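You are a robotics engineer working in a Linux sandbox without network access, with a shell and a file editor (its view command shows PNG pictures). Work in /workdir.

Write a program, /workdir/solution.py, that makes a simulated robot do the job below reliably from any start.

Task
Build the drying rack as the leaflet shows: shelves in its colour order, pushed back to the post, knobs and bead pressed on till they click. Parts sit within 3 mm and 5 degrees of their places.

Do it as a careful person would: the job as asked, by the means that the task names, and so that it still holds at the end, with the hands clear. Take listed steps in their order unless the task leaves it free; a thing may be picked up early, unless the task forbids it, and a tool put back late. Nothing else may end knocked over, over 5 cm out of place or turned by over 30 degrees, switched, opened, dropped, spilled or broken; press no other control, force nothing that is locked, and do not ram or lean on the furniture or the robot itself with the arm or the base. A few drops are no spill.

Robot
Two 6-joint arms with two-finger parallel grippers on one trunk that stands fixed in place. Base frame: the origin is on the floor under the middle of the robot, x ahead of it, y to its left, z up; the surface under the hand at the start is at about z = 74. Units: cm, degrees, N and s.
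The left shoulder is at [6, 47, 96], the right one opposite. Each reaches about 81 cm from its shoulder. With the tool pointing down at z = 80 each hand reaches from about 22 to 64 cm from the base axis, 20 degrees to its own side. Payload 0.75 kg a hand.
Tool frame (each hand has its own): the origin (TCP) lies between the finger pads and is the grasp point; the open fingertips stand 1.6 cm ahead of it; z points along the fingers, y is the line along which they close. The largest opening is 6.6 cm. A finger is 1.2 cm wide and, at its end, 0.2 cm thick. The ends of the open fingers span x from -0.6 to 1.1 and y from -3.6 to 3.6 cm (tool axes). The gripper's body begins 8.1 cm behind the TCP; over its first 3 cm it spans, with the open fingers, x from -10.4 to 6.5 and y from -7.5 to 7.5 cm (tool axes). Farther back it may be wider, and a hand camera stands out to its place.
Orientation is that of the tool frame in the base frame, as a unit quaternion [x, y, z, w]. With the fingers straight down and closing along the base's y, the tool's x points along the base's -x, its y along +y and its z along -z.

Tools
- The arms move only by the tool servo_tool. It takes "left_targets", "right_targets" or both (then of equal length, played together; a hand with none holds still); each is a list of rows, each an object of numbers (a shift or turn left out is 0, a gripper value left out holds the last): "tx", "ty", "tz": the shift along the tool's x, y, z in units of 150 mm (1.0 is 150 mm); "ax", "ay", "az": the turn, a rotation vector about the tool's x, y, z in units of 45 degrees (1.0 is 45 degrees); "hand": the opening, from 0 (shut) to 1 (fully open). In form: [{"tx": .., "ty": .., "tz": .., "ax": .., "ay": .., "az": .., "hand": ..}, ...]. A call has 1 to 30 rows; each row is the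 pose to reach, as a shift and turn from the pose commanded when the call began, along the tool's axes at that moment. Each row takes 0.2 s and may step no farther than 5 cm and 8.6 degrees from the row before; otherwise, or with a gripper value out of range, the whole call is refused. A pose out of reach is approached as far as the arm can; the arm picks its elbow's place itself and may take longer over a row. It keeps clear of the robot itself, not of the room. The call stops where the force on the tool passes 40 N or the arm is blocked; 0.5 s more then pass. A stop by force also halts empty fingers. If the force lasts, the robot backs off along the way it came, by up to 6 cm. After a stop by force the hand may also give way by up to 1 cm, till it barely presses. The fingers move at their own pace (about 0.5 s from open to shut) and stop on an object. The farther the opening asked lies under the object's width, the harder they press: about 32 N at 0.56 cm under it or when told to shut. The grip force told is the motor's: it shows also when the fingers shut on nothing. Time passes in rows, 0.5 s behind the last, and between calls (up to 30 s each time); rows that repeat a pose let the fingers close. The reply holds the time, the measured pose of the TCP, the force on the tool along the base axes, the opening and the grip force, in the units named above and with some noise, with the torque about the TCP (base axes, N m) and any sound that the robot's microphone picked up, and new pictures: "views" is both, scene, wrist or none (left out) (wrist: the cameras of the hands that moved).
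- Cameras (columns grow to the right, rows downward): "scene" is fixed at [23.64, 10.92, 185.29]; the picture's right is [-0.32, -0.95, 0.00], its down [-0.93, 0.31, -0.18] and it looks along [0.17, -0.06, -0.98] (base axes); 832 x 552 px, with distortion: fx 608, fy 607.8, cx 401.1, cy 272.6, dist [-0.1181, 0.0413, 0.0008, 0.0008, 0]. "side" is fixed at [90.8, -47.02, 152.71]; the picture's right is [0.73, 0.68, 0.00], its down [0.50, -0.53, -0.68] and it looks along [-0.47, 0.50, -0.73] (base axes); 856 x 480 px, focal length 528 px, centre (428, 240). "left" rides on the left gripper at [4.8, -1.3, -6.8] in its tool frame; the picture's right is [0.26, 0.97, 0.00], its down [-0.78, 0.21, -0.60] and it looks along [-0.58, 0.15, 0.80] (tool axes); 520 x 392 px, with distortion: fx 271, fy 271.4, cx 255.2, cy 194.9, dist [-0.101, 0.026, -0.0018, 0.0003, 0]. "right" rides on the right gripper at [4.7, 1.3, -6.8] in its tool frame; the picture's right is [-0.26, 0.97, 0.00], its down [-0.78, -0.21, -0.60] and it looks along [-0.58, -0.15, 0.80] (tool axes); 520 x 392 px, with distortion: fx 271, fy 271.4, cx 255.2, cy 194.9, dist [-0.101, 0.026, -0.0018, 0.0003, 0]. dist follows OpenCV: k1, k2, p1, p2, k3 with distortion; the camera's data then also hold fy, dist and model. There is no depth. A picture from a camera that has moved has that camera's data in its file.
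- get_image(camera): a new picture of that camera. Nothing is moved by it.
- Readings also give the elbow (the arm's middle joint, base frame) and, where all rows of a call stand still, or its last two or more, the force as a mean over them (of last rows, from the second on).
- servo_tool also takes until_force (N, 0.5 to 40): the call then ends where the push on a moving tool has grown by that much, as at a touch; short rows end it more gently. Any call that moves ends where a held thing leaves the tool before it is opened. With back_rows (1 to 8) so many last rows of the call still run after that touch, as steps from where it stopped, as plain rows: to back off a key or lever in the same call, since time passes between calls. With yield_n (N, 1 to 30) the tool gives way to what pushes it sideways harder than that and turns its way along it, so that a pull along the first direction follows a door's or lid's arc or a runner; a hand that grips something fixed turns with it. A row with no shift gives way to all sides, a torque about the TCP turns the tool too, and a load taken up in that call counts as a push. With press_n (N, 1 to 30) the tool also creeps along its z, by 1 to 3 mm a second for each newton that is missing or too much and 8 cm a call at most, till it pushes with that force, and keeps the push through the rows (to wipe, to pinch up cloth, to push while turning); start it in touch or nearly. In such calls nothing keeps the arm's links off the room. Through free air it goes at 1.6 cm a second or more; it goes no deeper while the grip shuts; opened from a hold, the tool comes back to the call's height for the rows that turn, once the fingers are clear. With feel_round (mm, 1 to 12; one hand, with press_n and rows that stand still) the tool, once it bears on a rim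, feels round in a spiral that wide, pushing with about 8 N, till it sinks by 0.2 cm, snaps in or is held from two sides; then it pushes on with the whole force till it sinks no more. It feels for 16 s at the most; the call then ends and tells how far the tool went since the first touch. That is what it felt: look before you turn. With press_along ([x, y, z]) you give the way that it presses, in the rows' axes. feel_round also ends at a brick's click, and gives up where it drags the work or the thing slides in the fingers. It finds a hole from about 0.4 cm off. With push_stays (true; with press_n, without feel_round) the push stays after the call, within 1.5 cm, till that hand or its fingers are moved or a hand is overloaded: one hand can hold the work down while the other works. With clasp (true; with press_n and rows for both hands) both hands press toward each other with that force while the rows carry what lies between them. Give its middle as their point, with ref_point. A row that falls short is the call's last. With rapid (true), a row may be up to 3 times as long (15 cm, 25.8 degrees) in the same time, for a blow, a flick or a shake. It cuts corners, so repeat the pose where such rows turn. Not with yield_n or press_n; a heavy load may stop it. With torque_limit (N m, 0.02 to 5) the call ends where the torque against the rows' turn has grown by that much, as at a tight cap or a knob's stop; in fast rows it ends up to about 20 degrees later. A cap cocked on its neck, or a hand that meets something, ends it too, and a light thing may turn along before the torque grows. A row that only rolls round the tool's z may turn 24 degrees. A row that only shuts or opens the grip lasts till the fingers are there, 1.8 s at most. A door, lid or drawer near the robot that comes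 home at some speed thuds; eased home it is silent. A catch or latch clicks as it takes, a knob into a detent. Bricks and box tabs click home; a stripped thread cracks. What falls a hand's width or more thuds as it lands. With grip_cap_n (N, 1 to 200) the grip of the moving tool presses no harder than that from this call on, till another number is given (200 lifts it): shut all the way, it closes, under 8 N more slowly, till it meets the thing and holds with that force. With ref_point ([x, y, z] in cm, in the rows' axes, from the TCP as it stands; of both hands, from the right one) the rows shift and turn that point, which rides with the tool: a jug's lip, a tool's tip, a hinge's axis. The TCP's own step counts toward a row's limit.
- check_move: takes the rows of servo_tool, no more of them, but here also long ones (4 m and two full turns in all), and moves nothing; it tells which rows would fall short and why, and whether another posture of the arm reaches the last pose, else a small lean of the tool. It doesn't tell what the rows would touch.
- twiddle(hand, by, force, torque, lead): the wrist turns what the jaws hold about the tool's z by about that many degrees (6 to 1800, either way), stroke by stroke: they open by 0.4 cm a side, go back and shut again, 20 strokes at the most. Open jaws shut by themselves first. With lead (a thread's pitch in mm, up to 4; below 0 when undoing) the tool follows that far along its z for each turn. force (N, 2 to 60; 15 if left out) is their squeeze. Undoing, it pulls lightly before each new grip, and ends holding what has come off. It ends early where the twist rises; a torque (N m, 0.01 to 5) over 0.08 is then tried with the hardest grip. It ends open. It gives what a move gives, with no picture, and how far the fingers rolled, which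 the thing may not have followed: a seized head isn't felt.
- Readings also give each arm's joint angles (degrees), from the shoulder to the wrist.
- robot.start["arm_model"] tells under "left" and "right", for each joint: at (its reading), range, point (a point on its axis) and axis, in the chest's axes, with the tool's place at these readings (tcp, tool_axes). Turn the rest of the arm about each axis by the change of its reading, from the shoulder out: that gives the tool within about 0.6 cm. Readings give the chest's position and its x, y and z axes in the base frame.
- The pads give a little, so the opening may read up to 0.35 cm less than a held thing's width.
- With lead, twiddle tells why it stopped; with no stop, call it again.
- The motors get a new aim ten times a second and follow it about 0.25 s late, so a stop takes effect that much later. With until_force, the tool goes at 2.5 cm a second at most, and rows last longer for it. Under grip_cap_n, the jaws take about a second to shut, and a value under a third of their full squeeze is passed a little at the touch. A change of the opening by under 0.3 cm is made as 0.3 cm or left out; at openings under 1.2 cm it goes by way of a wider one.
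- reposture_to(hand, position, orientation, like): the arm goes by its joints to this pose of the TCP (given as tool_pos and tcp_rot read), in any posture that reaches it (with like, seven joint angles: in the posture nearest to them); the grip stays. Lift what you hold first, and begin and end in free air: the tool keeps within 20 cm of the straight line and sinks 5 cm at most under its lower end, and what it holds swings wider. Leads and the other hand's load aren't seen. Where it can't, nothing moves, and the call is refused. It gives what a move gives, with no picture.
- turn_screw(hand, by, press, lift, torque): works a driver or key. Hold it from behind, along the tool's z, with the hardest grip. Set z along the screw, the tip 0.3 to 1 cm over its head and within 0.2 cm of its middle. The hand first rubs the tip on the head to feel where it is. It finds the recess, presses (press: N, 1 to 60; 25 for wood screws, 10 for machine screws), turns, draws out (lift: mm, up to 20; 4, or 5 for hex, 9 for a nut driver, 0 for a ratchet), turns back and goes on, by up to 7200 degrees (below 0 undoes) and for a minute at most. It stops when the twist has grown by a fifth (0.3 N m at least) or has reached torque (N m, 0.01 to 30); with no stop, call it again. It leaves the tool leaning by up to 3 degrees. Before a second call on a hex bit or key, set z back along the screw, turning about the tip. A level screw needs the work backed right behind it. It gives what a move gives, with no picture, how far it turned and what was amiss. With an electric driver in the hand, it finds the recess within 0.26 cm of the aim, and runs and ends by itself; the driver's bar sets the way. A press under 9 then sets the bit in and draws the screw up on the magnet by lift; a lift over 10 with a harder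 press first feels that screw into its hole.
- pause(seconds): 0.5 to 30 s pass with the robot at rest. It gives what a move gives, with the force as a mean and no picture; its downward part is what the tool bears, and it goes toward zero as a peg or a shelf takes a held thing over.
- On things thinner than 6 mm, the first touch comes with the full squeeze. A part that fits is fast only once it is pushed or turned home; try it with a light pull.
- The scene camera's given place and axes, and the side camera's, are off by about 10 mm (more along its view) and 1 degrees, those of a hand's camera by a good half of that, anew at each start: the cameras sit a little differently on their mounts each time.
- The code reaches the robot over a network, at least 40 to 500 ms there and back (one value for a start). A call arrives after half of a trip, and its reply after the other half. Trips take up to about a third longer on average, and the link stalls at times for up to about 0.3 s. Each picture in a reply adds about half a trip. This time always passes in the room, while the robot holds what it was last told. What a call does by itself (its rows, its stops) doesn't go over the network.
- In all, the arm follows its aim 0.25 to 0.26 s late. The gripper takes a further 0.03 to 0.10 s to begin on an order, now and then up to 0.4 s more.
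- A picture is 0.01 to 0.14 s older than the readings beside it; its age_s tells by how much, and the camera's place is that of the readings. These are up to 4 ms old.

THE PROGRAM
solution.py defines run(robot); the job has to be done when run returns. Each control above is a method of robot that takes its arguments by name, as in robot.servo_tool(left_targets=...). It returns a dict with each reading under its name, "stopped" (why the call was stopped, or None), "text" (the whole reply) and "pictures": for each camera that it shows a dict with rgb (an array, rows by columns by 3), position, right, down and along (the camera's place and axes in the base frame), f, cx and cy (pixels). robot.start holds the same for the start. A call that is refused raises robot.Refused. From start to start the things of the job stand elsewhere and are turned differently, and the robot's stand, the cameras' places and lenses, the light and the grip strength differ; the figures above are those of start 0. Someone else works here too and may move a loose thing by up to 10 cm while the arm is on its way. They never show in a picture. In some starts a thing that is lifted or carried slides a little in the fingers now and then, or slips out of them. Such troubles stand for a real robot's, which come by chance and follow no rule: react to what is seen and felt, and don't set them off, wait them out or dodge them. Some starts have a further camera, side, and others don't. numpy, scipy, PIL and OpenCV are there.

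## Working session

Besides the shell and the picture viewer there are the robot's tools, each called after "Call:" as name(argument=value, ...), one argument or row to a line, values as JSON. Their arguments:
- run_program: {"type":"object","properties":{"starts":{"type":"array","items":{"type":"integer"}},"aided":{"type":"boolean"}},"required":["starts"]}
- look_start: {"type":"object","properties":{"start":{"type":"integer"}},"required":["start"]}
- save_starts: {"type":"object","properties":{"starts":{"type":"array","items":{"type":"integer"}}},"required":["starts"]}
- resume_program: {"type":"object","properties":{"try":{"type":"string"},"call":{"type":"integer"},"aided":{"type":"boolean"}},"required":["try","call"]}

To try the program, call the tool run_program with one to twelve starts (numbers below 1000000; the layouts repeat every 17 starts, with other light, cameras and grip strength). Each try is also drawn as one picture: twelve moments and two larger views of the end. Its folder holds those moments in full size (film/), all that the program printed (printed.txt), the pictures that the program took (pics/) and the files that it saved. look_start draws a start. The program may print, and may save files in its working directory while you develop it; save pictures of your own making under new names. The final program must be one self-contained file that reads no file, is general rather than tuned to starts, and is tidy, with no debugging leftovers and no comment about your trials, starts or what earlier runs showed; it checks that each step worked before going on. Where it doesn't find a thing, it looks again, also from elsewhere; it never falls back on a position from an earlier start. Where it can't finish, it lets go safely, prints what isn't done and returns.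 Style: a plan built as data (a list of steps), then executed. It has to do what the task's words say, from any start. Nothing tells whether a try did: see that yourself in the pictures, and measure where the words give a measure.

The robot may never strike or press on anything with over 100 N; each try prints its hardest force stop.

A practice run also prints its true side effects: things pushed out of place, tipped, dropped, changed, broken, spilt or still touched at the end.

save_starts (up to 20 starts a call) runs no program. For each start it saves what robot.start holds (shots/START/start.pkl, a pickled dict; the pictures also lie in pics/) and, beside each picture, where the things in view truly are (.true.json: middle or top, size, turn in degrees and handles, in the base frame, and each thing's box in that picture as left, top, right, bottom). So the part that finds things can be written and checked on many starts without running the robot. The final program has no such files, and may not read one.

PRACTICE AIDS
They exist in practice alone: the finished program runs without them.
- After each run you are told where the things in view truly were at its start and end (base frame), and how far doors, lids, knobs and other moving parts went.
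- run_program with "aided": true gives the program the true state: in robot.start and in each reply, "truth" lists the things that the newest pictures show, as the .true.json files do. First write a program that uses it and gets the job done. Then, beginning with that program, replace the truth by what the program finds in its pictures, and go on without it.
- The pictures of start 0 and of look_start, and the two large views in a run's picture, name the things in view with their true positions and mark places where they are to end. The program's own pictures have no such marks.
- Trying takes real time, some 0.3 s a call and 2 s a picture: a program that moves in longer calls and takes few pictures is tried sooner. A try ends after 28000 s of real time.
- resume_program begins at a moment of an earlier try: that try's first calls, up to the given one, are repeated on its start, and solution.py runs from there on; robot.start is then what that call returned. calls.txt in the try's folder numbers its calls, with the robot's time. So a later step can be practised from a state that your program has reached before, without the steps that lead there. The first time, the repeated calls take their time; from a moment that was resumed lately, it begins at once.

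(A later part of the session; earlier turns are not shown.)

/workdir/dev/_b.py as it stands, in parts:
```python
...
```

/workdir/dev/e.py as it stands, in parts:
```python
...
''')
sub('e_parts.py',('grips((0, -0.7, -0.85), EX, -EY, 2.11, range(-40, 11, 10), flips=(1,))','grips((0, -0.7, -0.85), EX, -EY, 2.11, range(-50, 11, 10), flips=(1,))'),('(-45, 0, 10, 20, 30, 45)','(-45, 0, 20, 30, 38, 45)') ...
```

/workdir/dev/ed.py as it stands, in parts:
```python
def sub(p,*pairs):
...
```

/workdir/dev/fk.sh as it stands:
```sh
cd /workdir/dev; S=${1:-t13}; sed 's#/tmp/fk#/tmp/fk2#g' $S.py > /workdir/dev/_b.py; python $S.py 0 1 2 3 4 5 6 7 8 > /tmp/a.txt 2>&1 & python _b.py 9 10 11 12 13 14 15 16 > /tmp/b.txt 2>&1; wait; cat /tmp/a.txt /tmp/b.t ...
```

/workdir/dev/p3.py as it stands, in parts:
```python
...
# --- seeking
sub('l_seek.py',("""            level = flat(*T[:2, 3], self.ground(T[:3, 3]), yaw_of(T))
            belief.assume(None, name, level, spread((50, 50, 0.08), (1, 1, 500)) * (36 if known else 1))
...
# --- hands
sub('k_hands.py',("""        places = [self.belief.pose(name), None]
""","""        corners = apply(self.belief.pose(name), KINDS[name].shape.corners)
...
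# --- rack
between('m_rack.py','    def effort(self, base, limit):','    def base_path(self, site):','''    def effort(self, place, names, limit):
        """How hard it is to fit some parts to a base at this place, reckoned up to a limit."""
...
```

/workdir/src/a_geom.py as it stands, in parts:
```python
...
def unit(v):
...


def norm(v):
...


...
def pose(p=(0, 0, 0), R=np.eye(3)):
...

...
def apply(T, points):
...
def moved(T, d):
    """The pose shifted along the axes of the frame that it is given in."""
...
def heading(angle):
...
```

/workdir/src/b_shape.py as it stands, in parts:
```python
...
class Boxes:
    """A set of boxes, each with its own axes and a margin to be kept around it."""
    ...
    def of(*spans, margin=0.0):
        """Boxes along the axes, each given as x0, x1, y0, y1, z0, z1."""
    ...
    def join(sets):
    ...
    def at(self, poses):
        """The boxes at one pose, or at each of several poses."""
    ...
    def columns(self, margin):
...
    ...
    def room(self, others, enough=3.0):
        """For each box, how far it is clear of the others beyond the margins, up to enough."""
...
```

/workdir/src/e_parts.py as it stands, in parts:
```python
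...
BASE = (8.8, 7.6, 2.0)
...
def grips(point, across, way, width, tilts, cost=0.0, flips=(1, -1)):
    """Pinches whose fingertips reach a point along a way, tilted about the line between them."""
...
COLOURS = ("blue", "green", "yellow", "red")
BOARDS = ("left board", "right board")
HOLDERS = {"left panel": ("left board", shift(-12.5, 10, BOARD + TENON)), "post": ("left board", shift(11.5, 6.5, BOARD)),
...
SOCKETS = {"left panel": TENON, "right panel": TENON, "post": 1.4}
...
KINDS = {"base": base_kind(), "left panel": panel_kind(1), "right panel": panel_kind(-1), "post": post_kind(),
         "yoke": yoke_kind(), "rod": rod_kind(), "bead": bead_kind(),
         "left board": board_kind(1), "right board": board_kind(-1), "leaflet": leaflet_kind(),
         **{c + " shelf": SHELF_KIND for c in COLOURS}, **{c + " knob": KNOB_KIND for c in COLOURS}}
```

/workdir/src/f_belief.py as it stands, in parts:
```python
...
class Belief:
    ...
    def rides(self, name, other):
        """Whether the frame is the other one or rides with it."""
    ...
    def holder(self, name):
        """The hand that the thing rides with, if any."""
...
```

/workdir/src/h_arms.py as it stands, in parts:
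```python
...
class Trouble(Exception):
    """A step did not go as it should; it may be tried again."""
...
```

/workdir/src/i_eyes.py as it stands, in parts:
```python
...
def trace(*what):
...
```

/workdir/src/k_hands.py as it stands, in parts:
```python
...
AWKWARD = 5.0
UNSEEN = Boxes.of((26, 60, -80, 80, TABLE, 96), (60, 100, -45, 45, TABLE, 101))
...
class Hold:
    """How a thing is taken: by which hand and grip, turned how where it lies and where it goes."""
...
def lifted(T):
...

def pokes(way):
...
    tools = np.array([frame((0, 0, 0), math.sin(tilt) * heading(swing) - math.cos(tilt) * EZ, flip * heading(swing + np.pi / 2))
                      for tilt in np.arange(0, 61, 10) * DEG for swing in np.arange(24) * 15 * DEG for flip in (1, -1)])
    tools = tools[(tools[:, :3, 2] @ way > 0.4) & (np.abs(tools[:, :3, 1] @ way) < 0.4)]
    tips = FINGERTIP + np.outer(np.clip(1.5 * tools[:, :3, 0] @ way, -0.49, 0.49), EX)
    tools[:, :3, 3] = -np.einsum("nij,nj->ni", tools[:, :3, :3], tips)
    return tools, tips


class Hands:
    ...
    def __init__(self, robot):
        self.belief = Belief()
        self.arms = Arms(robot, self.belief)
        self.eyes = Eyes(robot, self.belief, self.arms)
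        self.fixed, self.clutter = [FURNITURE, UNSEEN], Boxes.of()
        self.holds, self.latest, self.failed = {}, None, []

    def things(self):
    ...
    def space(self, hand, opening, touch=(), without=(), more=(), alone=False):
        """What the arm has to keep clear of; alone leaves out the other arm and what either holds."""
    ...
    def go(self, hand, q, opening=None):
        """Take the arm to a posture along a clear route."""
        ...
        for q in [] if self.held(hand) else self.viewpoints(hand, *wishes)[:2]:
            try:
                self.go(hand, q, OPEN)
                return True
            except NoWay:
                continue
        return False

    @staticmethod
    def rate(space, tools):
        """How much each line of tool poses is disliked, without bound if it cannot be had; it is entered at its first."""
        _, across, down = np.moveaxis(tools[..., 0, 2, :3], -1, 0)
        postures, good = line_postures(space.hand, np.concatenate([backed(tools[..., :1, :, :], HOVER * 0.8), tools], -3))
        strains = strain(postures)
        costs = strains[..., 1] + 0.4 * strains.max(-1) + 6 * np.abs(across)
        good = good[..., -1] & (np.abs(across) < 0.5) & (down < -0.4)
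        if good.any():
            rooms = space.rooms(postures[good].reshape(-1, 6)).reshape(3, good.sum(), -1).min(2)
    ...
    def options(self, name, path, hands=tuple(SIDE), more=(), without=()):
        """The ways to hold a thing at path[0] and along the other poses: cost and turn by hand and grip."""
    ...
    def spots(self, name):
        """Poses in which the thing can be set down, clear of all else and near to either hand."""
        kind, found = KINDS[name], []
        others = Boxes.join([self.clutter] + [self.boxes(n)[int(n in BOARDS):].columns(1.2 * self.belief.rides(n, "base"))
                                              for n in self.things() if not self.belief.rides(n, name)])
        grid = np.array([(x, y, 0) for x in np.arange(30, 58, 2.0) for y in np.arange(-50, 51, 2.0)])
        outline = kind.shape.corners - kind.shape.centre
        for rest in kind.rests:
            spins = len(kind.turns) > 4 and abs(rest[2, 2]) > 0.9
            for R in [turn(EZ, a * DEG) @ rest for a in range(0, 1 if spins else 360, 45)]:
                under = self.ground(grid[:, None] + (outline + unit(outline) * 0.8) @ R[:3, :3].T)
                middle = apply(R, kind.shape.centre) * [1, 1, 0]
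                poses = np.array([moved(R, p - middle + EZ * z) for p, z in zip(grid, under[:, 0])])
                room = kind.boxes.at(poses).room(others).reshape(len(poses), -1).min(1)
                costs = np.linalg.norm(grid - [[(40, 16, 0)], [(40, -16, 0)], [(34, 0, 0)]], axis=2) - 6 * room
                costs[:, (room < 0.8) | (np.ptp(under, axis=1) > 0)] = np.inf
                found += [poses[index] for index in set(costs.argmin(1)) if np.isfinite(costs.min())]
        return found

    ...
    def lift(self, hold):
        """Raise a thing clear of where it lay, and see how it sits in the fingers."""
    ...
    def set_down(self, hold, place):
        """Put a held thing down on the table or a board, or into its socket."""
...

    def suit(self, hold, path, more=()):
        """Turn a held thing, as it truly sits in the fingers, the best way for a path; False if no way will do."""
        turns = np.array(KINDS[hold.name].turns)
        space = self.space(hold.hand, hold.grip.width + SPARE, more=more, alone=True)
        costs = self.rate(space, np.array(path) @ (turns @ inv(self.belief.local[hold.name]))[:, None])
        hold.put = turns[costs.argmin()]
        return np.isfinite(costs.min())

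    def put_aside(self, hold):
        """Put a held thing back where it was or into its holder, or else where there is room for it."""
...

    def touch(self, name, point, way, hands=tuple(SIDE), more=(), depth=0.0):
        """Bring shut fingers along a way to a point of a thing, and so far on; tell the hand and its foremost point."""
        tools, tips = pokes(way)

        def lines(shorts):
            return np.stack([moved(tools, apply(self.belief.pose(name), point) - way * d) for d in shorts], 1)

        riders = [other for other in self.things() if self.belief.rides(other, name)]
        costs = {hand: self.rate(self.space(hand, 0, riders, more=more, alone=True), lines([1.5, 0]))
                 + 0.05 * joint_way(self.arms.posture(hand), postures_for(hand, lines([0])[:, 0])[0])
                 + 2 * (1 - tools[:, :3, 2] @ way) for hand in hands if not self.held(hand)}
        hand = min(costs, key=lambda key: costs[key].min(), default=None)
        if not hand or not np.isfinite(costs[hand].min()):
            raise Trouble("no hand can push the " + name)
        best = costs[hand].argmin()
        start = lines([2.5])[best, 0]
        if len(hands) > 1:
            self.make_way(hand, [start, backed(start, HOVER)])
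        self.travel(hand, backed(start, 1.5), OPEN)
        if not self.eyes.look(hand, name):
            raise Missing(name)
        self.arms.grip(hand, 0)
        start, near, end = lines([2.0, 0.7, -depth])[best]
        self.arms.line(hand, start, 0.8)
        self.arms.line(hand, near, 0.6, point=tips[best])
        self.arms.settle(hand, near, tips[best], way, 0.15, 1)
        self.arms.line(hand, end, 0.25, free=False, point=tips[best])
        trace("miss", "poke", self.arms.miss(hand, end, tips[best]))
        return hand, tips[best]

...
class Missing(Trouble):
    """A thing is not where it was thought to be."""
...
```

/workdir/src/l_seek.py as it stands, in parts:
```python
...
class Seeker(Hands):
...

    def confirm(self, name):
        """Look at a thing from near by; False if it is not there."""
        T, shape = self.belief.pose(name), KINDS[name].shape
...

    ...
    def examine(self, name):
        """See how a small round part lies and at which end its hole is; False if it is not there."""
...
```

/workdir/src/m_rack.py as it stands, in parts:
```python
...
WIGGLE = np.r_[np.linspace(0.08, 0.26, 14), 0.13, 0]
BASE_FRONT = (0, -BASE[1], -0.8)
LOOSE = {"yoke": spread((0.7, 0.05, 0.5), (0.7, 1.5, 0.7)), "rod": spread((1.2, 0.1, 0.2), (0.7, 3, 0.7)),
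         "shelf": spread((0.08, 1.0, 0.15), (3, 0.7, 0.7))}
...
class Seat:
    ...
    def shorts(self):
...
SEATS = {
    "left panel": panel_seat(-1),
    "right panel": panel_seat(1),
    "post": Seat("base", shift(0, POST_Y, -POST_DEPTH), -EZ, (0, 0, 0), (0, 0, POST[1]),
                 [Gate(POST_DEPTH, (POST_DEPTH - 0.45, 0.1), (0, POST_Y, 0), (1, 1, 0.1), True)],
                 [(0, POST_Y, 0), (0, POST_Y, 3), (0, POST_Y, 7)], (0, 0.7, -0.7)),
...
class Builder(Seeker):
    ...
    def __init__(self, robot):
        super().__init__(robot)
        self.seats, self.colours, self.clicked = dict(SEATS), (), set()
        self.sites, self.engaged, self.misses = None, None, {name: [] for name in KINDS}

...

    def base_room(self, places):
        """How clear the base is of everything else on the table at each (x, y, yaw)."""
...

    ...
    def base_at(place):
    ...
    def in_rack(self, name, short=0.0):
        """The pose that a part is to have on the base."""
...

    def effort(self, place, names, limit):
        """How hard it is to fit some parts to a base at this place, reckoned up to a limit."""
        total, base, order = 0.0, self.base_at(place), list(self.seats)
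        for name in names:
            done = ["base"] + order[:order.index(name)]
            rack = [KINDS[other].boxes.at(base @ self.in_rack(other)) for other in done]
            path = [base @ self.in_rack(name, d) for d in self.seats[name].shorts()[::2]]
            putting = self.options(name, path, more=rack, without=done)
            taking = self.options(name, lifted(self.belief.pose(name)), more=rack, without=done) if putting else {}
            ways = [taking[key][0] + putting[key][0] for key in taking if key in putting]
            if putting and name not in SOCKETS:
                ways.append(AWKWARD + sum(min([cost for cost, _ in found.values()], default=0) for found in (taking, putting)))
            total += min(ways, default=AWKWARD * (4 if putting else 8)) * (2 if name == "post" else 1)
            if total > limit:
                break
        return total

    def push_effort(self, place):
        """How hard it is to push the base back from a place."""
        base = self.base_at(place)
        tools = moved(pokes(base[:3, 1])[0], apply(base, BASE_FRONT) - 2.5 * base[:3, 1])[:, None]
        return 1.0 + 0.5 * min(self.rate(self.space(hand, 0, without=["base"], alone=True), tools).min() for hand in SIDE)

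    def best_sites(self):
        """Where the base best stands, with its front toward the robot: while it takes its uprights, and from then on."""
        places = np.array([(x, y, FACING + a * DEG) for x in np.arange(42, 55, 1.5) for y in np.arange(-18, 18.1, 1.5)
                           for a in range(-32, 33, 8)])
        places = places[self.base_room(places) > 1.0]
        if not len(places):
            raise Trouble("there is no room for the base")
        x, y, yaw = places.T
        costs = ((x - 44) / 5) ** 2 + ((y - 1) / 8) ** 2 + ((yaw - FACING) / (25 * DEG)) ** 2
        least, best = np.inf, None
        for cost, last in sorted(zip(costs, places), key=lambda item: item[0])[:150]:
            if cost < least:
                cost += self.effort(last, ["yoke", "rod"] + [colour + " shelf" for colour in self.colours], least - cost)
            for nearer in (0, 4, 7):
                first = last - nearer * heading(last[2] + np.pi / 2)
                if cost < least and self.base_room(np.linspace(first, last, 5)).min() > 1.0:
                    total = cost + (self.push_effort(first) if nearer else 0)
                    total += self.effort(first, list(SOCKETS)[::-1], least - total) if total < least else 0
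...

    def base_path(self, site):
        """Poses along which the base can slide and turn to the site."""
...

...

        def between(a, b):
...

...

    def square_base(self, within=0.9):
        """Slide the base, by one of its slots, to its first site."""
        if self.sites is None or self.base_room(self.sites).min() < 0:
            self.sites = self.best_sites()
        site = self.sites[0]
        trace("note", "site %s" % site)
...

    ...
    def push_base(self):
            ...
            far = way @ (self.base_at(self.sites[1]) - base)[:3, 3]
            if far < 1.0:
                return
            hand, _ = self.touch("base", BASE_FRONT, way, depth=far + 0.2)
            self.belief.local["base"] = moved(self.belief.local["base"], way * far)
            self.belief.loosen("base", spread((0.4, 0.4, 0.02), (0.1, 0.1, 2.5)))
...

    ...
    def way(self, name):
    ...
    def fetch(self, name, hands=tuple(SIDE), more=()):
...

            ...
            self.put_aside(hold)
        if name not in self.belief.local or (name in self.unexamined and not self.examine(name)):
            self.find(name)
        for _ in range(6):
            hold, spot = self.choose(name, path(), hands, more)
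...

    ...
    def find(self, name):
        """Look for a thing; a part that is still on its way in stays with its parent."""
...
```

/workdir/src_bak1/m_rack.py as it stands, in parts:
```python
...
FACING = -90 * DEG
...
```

View /workdir/v/m.jpg

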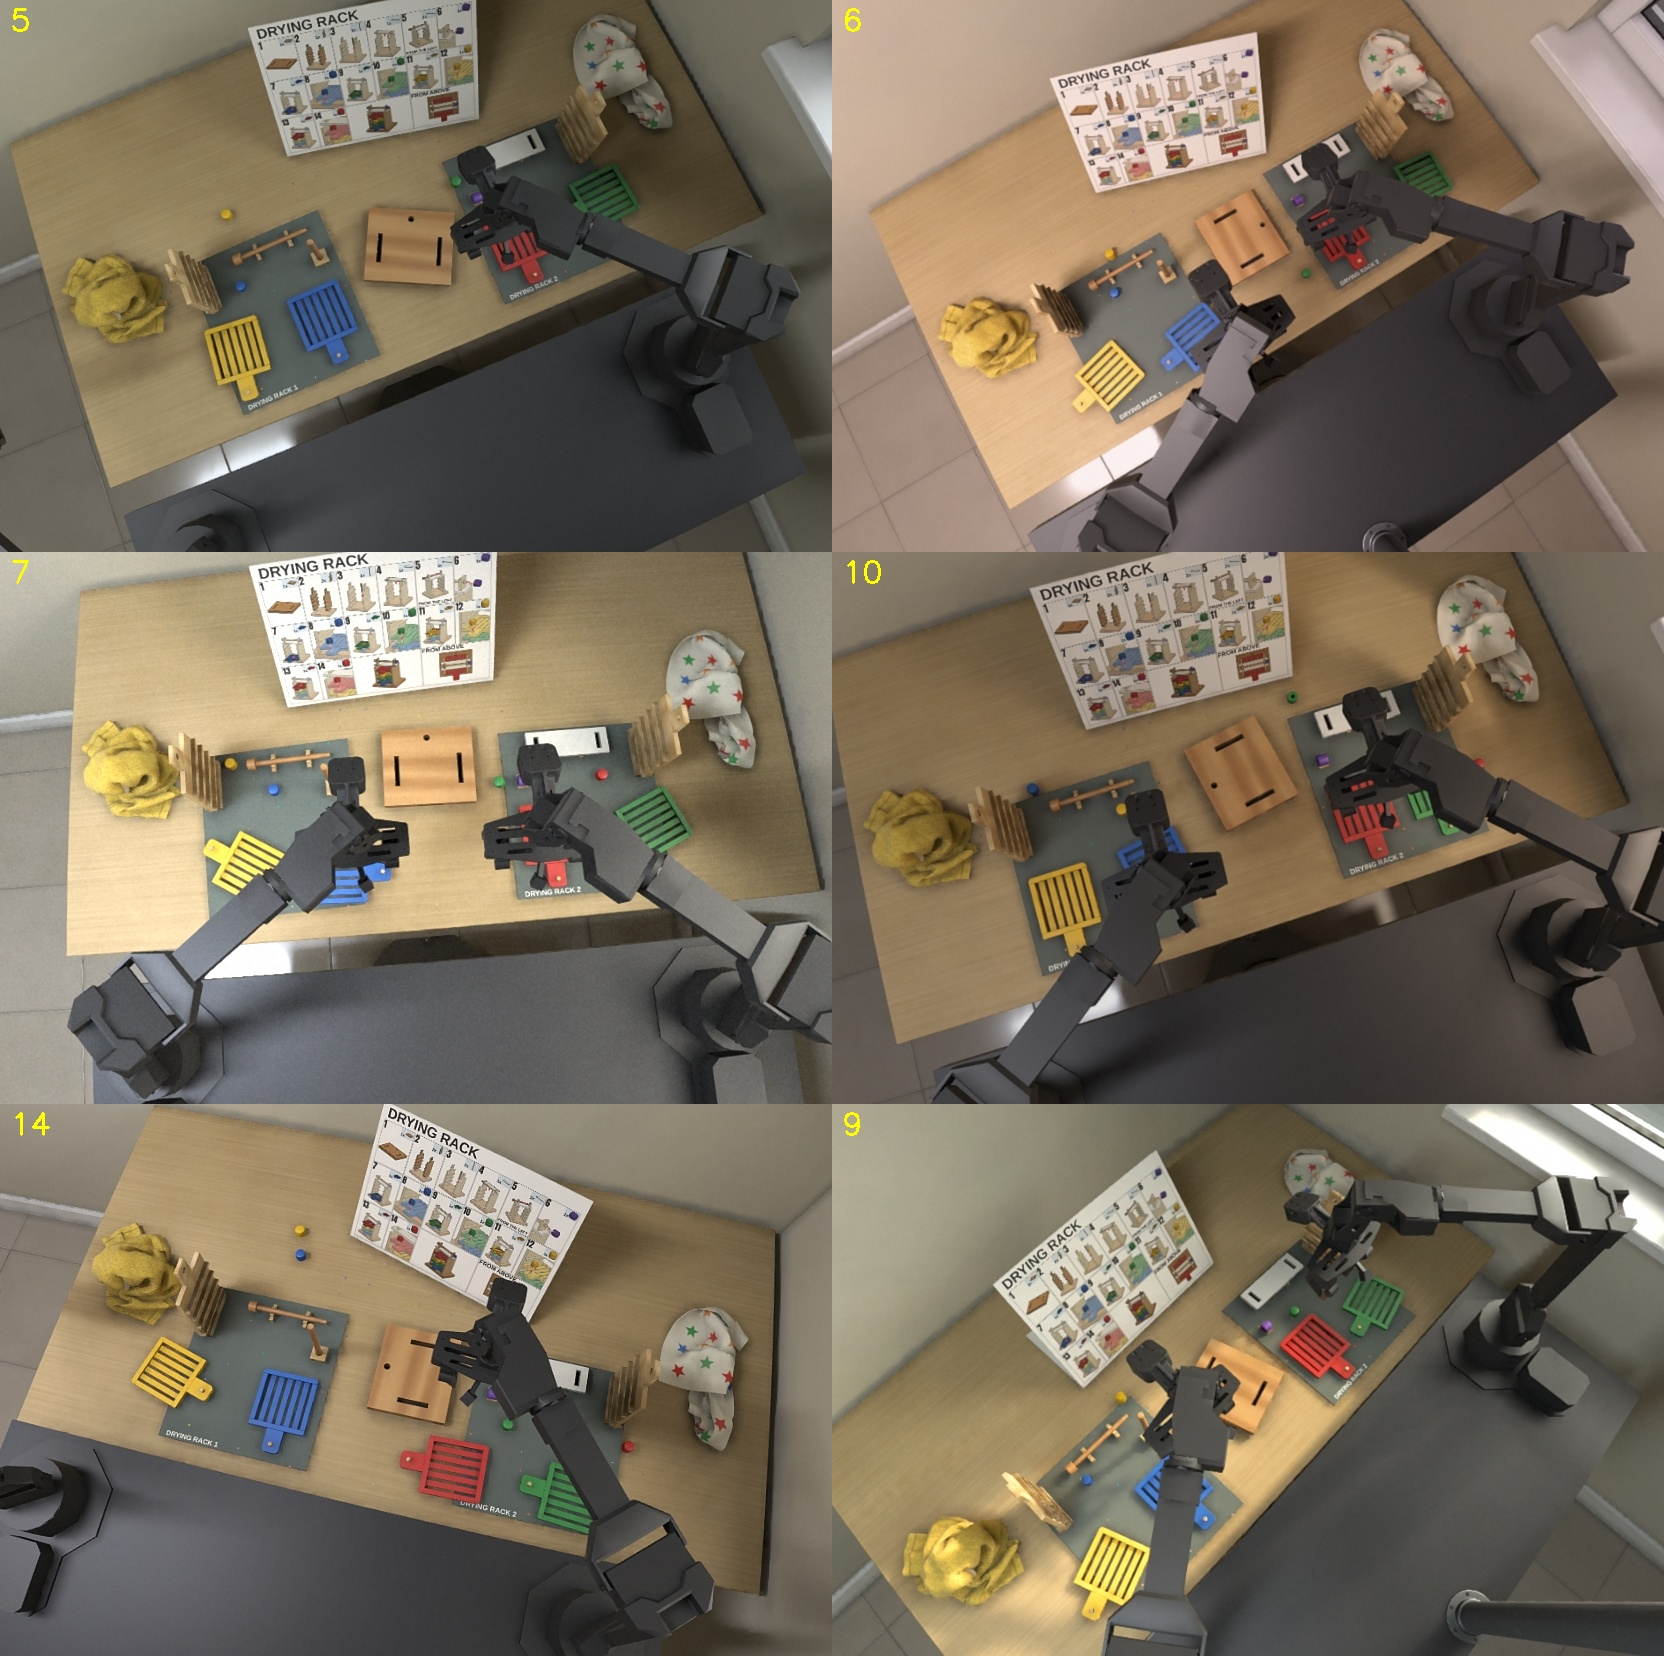

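```bash
cd /workdir/dev && cat > p4.py <<'EOF'
from ed import *
sub('k_hands.py',
('''def pokes(way):
    """Poses in which shut fingers push along a way at the origin, and the foremost point of the tool in each."""''',
'''def pokes(way, lean):
    """Poses in which shut fingers, pointing at least so much along a way, push at the origin; and their foremost points."""'''),
("for tilt in np.arange(0, 61, 10) * DEG for swing","for tilt in np.r_[0, 5, 10:61:10] * DEG for swing"),
("tools[(tools[:, :3, 2] @ way > 0.4) &","tools[(tools[:, :3, 2] @ way > lean) &"),
("more=(), depth=0.0):","more=(), depth=0.0, lean=0.4):"),
("tools, tips = pokes(way)","tools, tips = pokes(way, lean)"),
("self.fixed, self.clutter = [FURNITURE, UNSEEN], Boxes.of()","self.fixed, self.clutter, self.reserved = [FURNITURE, UNSEEN], Boxes.of(), Boxes.of()"),
("""        others = Boxes.join([self.clutter] + [self.boxes(n)[int(n in BOARDS):].columns(1.2 * self.belief.rides(n, "base"))
                                              for n in self.things() if not self.belief.rides(n, name)])
""","""        others = Boxes.join([self.boxes(n)[int(n in BOARDS):].columns(1.2 * self.belief.rides(n, "base"))
                             for n in self.things() if not self.belief.rides(n, name)] + [self.clutter, self.reserved])
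"""),
("""    def suit(self, hold""",'''    def move_away(self, name):
        """Lay a thing on a free spot near by."""
        T = self.belief.pose(name)
        taking = self.options(name, lifted(T))
        ways = [(taking[key][0] + cost + gap(T, spot)[0] / 10, key, put, spot) for spot in self.spots(name)
                for key, (cost, put) in self.options(name, lifted(spot)).items() if key in taking]
        if not ways:
            raise Missing(name, "cannot be moved out of the way")
        _, (hand, number), put, spot = min(ways, key=lambda way: way[0])
        take = taking[hand, number][1]
        hold = Hold(name, hand, KINDS[name].grips[number], take, put @ inv(take))
        self.take(hold)
        self.lift(hold)
        self.set_down(hold, spot)

    def suit(self, hold'''))
between('m_rack.py','    def base_room(self','    @staticmethod\n    def base_at','''    def base_boxes(self, places):
        return KINDS["base"].boxes.at([self.base_at(p) for p in places])

    def base_room(self, places, without=()):
        """How clear the base is of everything else on the table at each (x, y, yaw)."""
        others = [self.boxes(n) for n in self.things() if n not in ("base", *without) and not self.belief.holder(n)]
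        return self.base_boxes(places).room(Boxes.join(others))

    def in_the_way(self, *places):
        """The shelves and knobs that lie where the base is to go."""
        boxes = self.base_boxes(places)
        return [name for name in self.things() if name in COLOURED and boxes.room(self.boxes(name)).min() < 0.7]

''')
between('m_rack.py','    def effort(self, place','    def base_path(self, site):','''    def effort(self, place, names, limit):
        """How hard it is to fit some parts to a base at this place, reckoned up to a limit."""
        total, base, order, away = 0.0, self.base_at(place), list(self.seats), self.in_the_way(place)
        for name in names:
            if total >= limit:
                break
            done = ["base"] + order[:order.index(name)]
            rack = [KINDS[other].boxes.at(base @ self.in_rack(other)) for other in done]
            path = [base @ self.in_rack(name, d) for d in self.seats[name].shorts()[::2]]
            putting = taking = self.options(name, path, more=rack, without=done + away)
            if putting and name not in away:
                taking = self.options(name, lifted(self.belief.pose(name)), more=rack, without=done + away)
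            ways = [taking[key][0] + putting[key][0] for key in taking if key in putting]
            if taking and name not in SOCKETS:
                ways.append(AWKWARD + sum(min(cost for cost, _ in found.values()) for found in (taking, putting)))
            total += min(ways, default=AWKWARD * (4 if putting else 8)) * (2 if name == "post" else 1)
        return total

    def push_effort(self, place):
        """How hard it is to push the base back from a place."""
        base = self.base_at(place)
        tools = moved(pokes(base[:3, 1], STEEP)[0], apply(base, BASE_FRONT) - 3.5 * base[:3, 1])[:, None]
        return 0.7 + 0.5 * min(self.rate(self.space(hand, 0, without=["base", *COLOURED], alone=True), tools).min() for hand in SIDE)

    def best_sites(self, heavy):
        """Where the base best stands, with its front toward the robot: while it takes its uprights, and from then on.

        Of the things that may lie in its way, those in heavy cannot be moved.
        """
        light = set(COLOURED) - heavy
        places = np.array([(x, y, FACING + a * DEG) for x in np.arange(42, 55, 1.5) for y in np.arange(-18, 18.1, 1.5)
                           for a in range(-24, 25, 8)])
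        places = places[self.base_room(places, light) > 1.0]
        if not len(places):
            raise Trouble("there is no room for the base")
        x, y, yaw = places.T
        costs = ((x - 44) / 5) ** 2 + ((y - 1) / 8) ** 2 + ((yaw - FACING) / (20 * DEG)) ** 2
        least, best = np.inf, None
        for cost, last in sorted(zip(costs, places), key=lambda item: item[0])[:150]:
            cost += self.effort(last, ["yoke", "rod"] + [colour + " shelf" for colour in self.colours], least - cost)
            for nearer in (0, 4, 7, 10):
                first = last - nearer * heading(last[2] + np.pi / 2)
                if cost < least and self.base_room([first], light)[0] > 1.0:
                    total = cost + 2.5 * len(self.in_the_way(*self.lane(first, last))) + (self.push_effort(first) if nearer else 0)
                    total += self.effort(first, list(SOCKETS)[::-1], least - total)
                    if total < least:
                        least, best = total, (first, last)
        trace("note", "site cost %.1f nearer %.0f %s" % (least, norm(best[0] - best[1]), self.in_the_way(*self.lane(*best))))
        return best

    @staticmethod
    def lane(first, last):
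        """Places of the base that cover its way from one site to the other, and the fingers that push it."""
        return [first, last] + ([first + 3 * unit(first - last)] if norm(first - last) else [])

    def clear_sites(self):
        """Choose where the base is to stand, and move what lies there."""
        for hold in list(self.holds.values()):
            self.put_aside(hold)
        self.sites = self.best_sites(self.heavy)
        self.reserved = self.base_boxes(self.lane(*self.sites)).columns(1.0)
        for name in self.in_the_way(*self.lane(*self.sites)):
            self.heavy.add(name)
            self.locate(name)
            self.move_away(name)

''')
sub('m_rack.py',
("""        if self.sites is None or self.base_room(self.sites).min() < 0:
            self.sites = self.best_sites()
""","""        if self.base_room(self.sites).min() < 0:
            self.clear_sites()
"""),
("""        self.seats, self.colours, self.clicked = dict(SEATS), (), set()""","""        self.seats, self.colours, self.clicked, self.heavy = dict(SEATS), (), set(), set()"""),
("""            if far < 1.0:
                return
            hand, _ = self.touch("base", BASE_FRONT, way, depth=far + 0.2)""","""            if far < 1.0:
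                self.reserved = Boxes.of()
                return
            hand, _ = self.touch("base", BASE_FRONT, way, depth=far + 0.2, lean=STEEP)"""),
("BASE_FRONT = (0, -BASE[1], -0.8)\n","BASE_FRONT, STEEP = (0, -BASE[1], -0.9), 0.05\n"),
("""        if name not in self.belief.local or (name in self.unexamined and not self.examine(name)):
            self.find(name)
""","""        self.locate(name)
"""))
sub('l_seek.py',("""    def confirm(self""",'''    def locate(self, name):
        """Make sure of how a thing lies, if it has not been seen yet or only from afar."""
        if name not in self.belief.local or (name in self.unexamined and not self.examine(name)):
            self.find(name)

    def confirm(self'''))
sub('e_parts.py',('BOARDS = ("left board"','COLOURED = [colour + sort for colour in COLOURS for sort in (" shelf", " knob")]\nBOARDS = ("left board"'))
EOF
python p4.py && grep -n "def columns" -A8 ../src/b_shape.py && time bash fk.sh
```

```text
182:    def columns(self, margin):
183-        """Upright boxes that cover these and all that is under them, with a margin."""
184-        level = np.abs(self.axes[:, 2]).argmin(1)
185-        first = self.axes[np.arange(len(level)), :, level]
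186-        axes = about(2, np.arctan2(first[:, 1], first[:, 0]))
187-        halves = np.einsum("nij,nj->ni", np.abs(axes.transpose(0, 2, 1) @ self.axes), self.halves)
188-        return Boxes(self.centres - EZ * 15, axes, halves + EZ * 15, self.margins + margin)
189-
190-    def room(self, others, enough=3.0):
crashed set the base straight TypeError("NoneType object is not iterable")
0 0s site 51 2 68 [] [] ["NoneType object is not iterable"] []
crashed set the base straight TypeError("NoneType object is not iterable")
1 0s site 48 4 165 [] [] ["NoneType object is not iterable"] []
crashed set the base straight TypeError("NoneType object is not iterable")
2 0s site 45 6 115 [] [] ["NoneType object is not iterable"] []
crashed set the base straight TypeError("NoneType object is not iterable")
3 0s site 46 13 268 [] [] ["NoneType object is not iterable"] []
crashed set the base straight TypeError("NoneType object is not iterable")
4 0s site 40 8 112 [] [] ["NoneType object is not iterable"] []
crashed set the base straight TypeError("NoneType object is not iterable")
5 0s site 46 -9 -26 [] [] ["NoneType object is not iterable"] []
crashed set the base straight TypeError("NoneType object is not iterable")
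6 0s site 50 -10 269 [] [] ["NoneType object is not iterable"] []
crashed set the base straight TypeError("NoneType object is not iterable")
7 0s site 55 -3 -2 [] [] ["NoneType object is not iterable"] []
crashed set the base straight TypeError("NoneType object is not iterable")
8 0s site 47 5 97 [] [] ["NoneType object is not iterable"] []
crashed set the base straight TypeError("NoneType object is not iterable")
9 0s site 41 -5 106 [] [] ["NoneType object is not iterable"] []
crashed set the base straight TypeError("NoneType object is not iterable")
10 0s site 53 -5 100 [] [] ["NoneType object is not iterable"] []
crashed set the base straight TypeError("NoneType object is not iterable")
11 0s site 43 7 250 [] [] ["NoneType object is not iterable"] []
crashed set the base straight TypeError("NoneType object is not iterable")
12 0s site 56 -1 -2 [] [] ["NoneType object is not iterable"] []
crashed set the base straight TypeError("NoneType object is not iterable")
13 0s site 50 -1 10 [] [] ["NoneType object is not iterable"] []
crashed set the base straight TypeError("NoneType object is not iterable")
14 0s site 46 -10 90 [] [] ["NoneType object is not iterable"] []
crashed set the base straight TypeError("NoneType object is not iterable")
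15 0s site 50 -3 0 [] [] ["NoneType object is not iterable"] []
crashed set the base straight TypeError("NoneType object is not iterable")
16 0s site 45 -3 -84 [] [] ["NoneType object is not iterable"] []
real	0m4.455s
user	0m7.053s
sys	0m1.175s
```

```bash
cd /workdir; wc -l src/*.py; cat solution.py; cat dev/fk.sh; cat dev/x5.py; cat dev/y2.py
```

```text
     9 src/_head.py
   180 src/a_geom.py
   220 src/b_shape.py
    57 src/c_hand.py
   241 src/d_view.py
   178 src/e_parts.py
   155 src/f_belief.py
   125 src/g_space.py
   211 src/h_arms.py
   124 src/i_eyes.py
   153 src/j_find.py
   431 src/k_hands.py
   238 src/l_seek.py
   723 src/m_rack.py
   115 src/n_job.py
  3160 total
import sys; sys.path.insert(0,'/workdir/dev')
from x5 import run
cd /workdir/dev; S=${1:-t13}; sed 's#/tmp/fk#/tmp/fk2#g' $S.py > /workdir/dev/_b.py; python $S.py 0 1 2 3 4 5 6 7 8 > /tmp/a.txt 2>&1 & python _b.py 9 10 11 12 13 14 15 16 > /tmp/b.txt 2>&1; wait; cat /tmp/a.txt /tmp/b.txt | sed "s/'//g; s/ shelf//g; s/ panel//g; s/left/L/g; s/right/R/g"
from devrun import *
def run(robot):
    R=begin(robot); steps(Worker(R),PLAN)
from devrun import *
def run(robot):
    b,step=resume(robot); steps(b,PLAN[[short(s) for s in PLAN].index(step):])
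```

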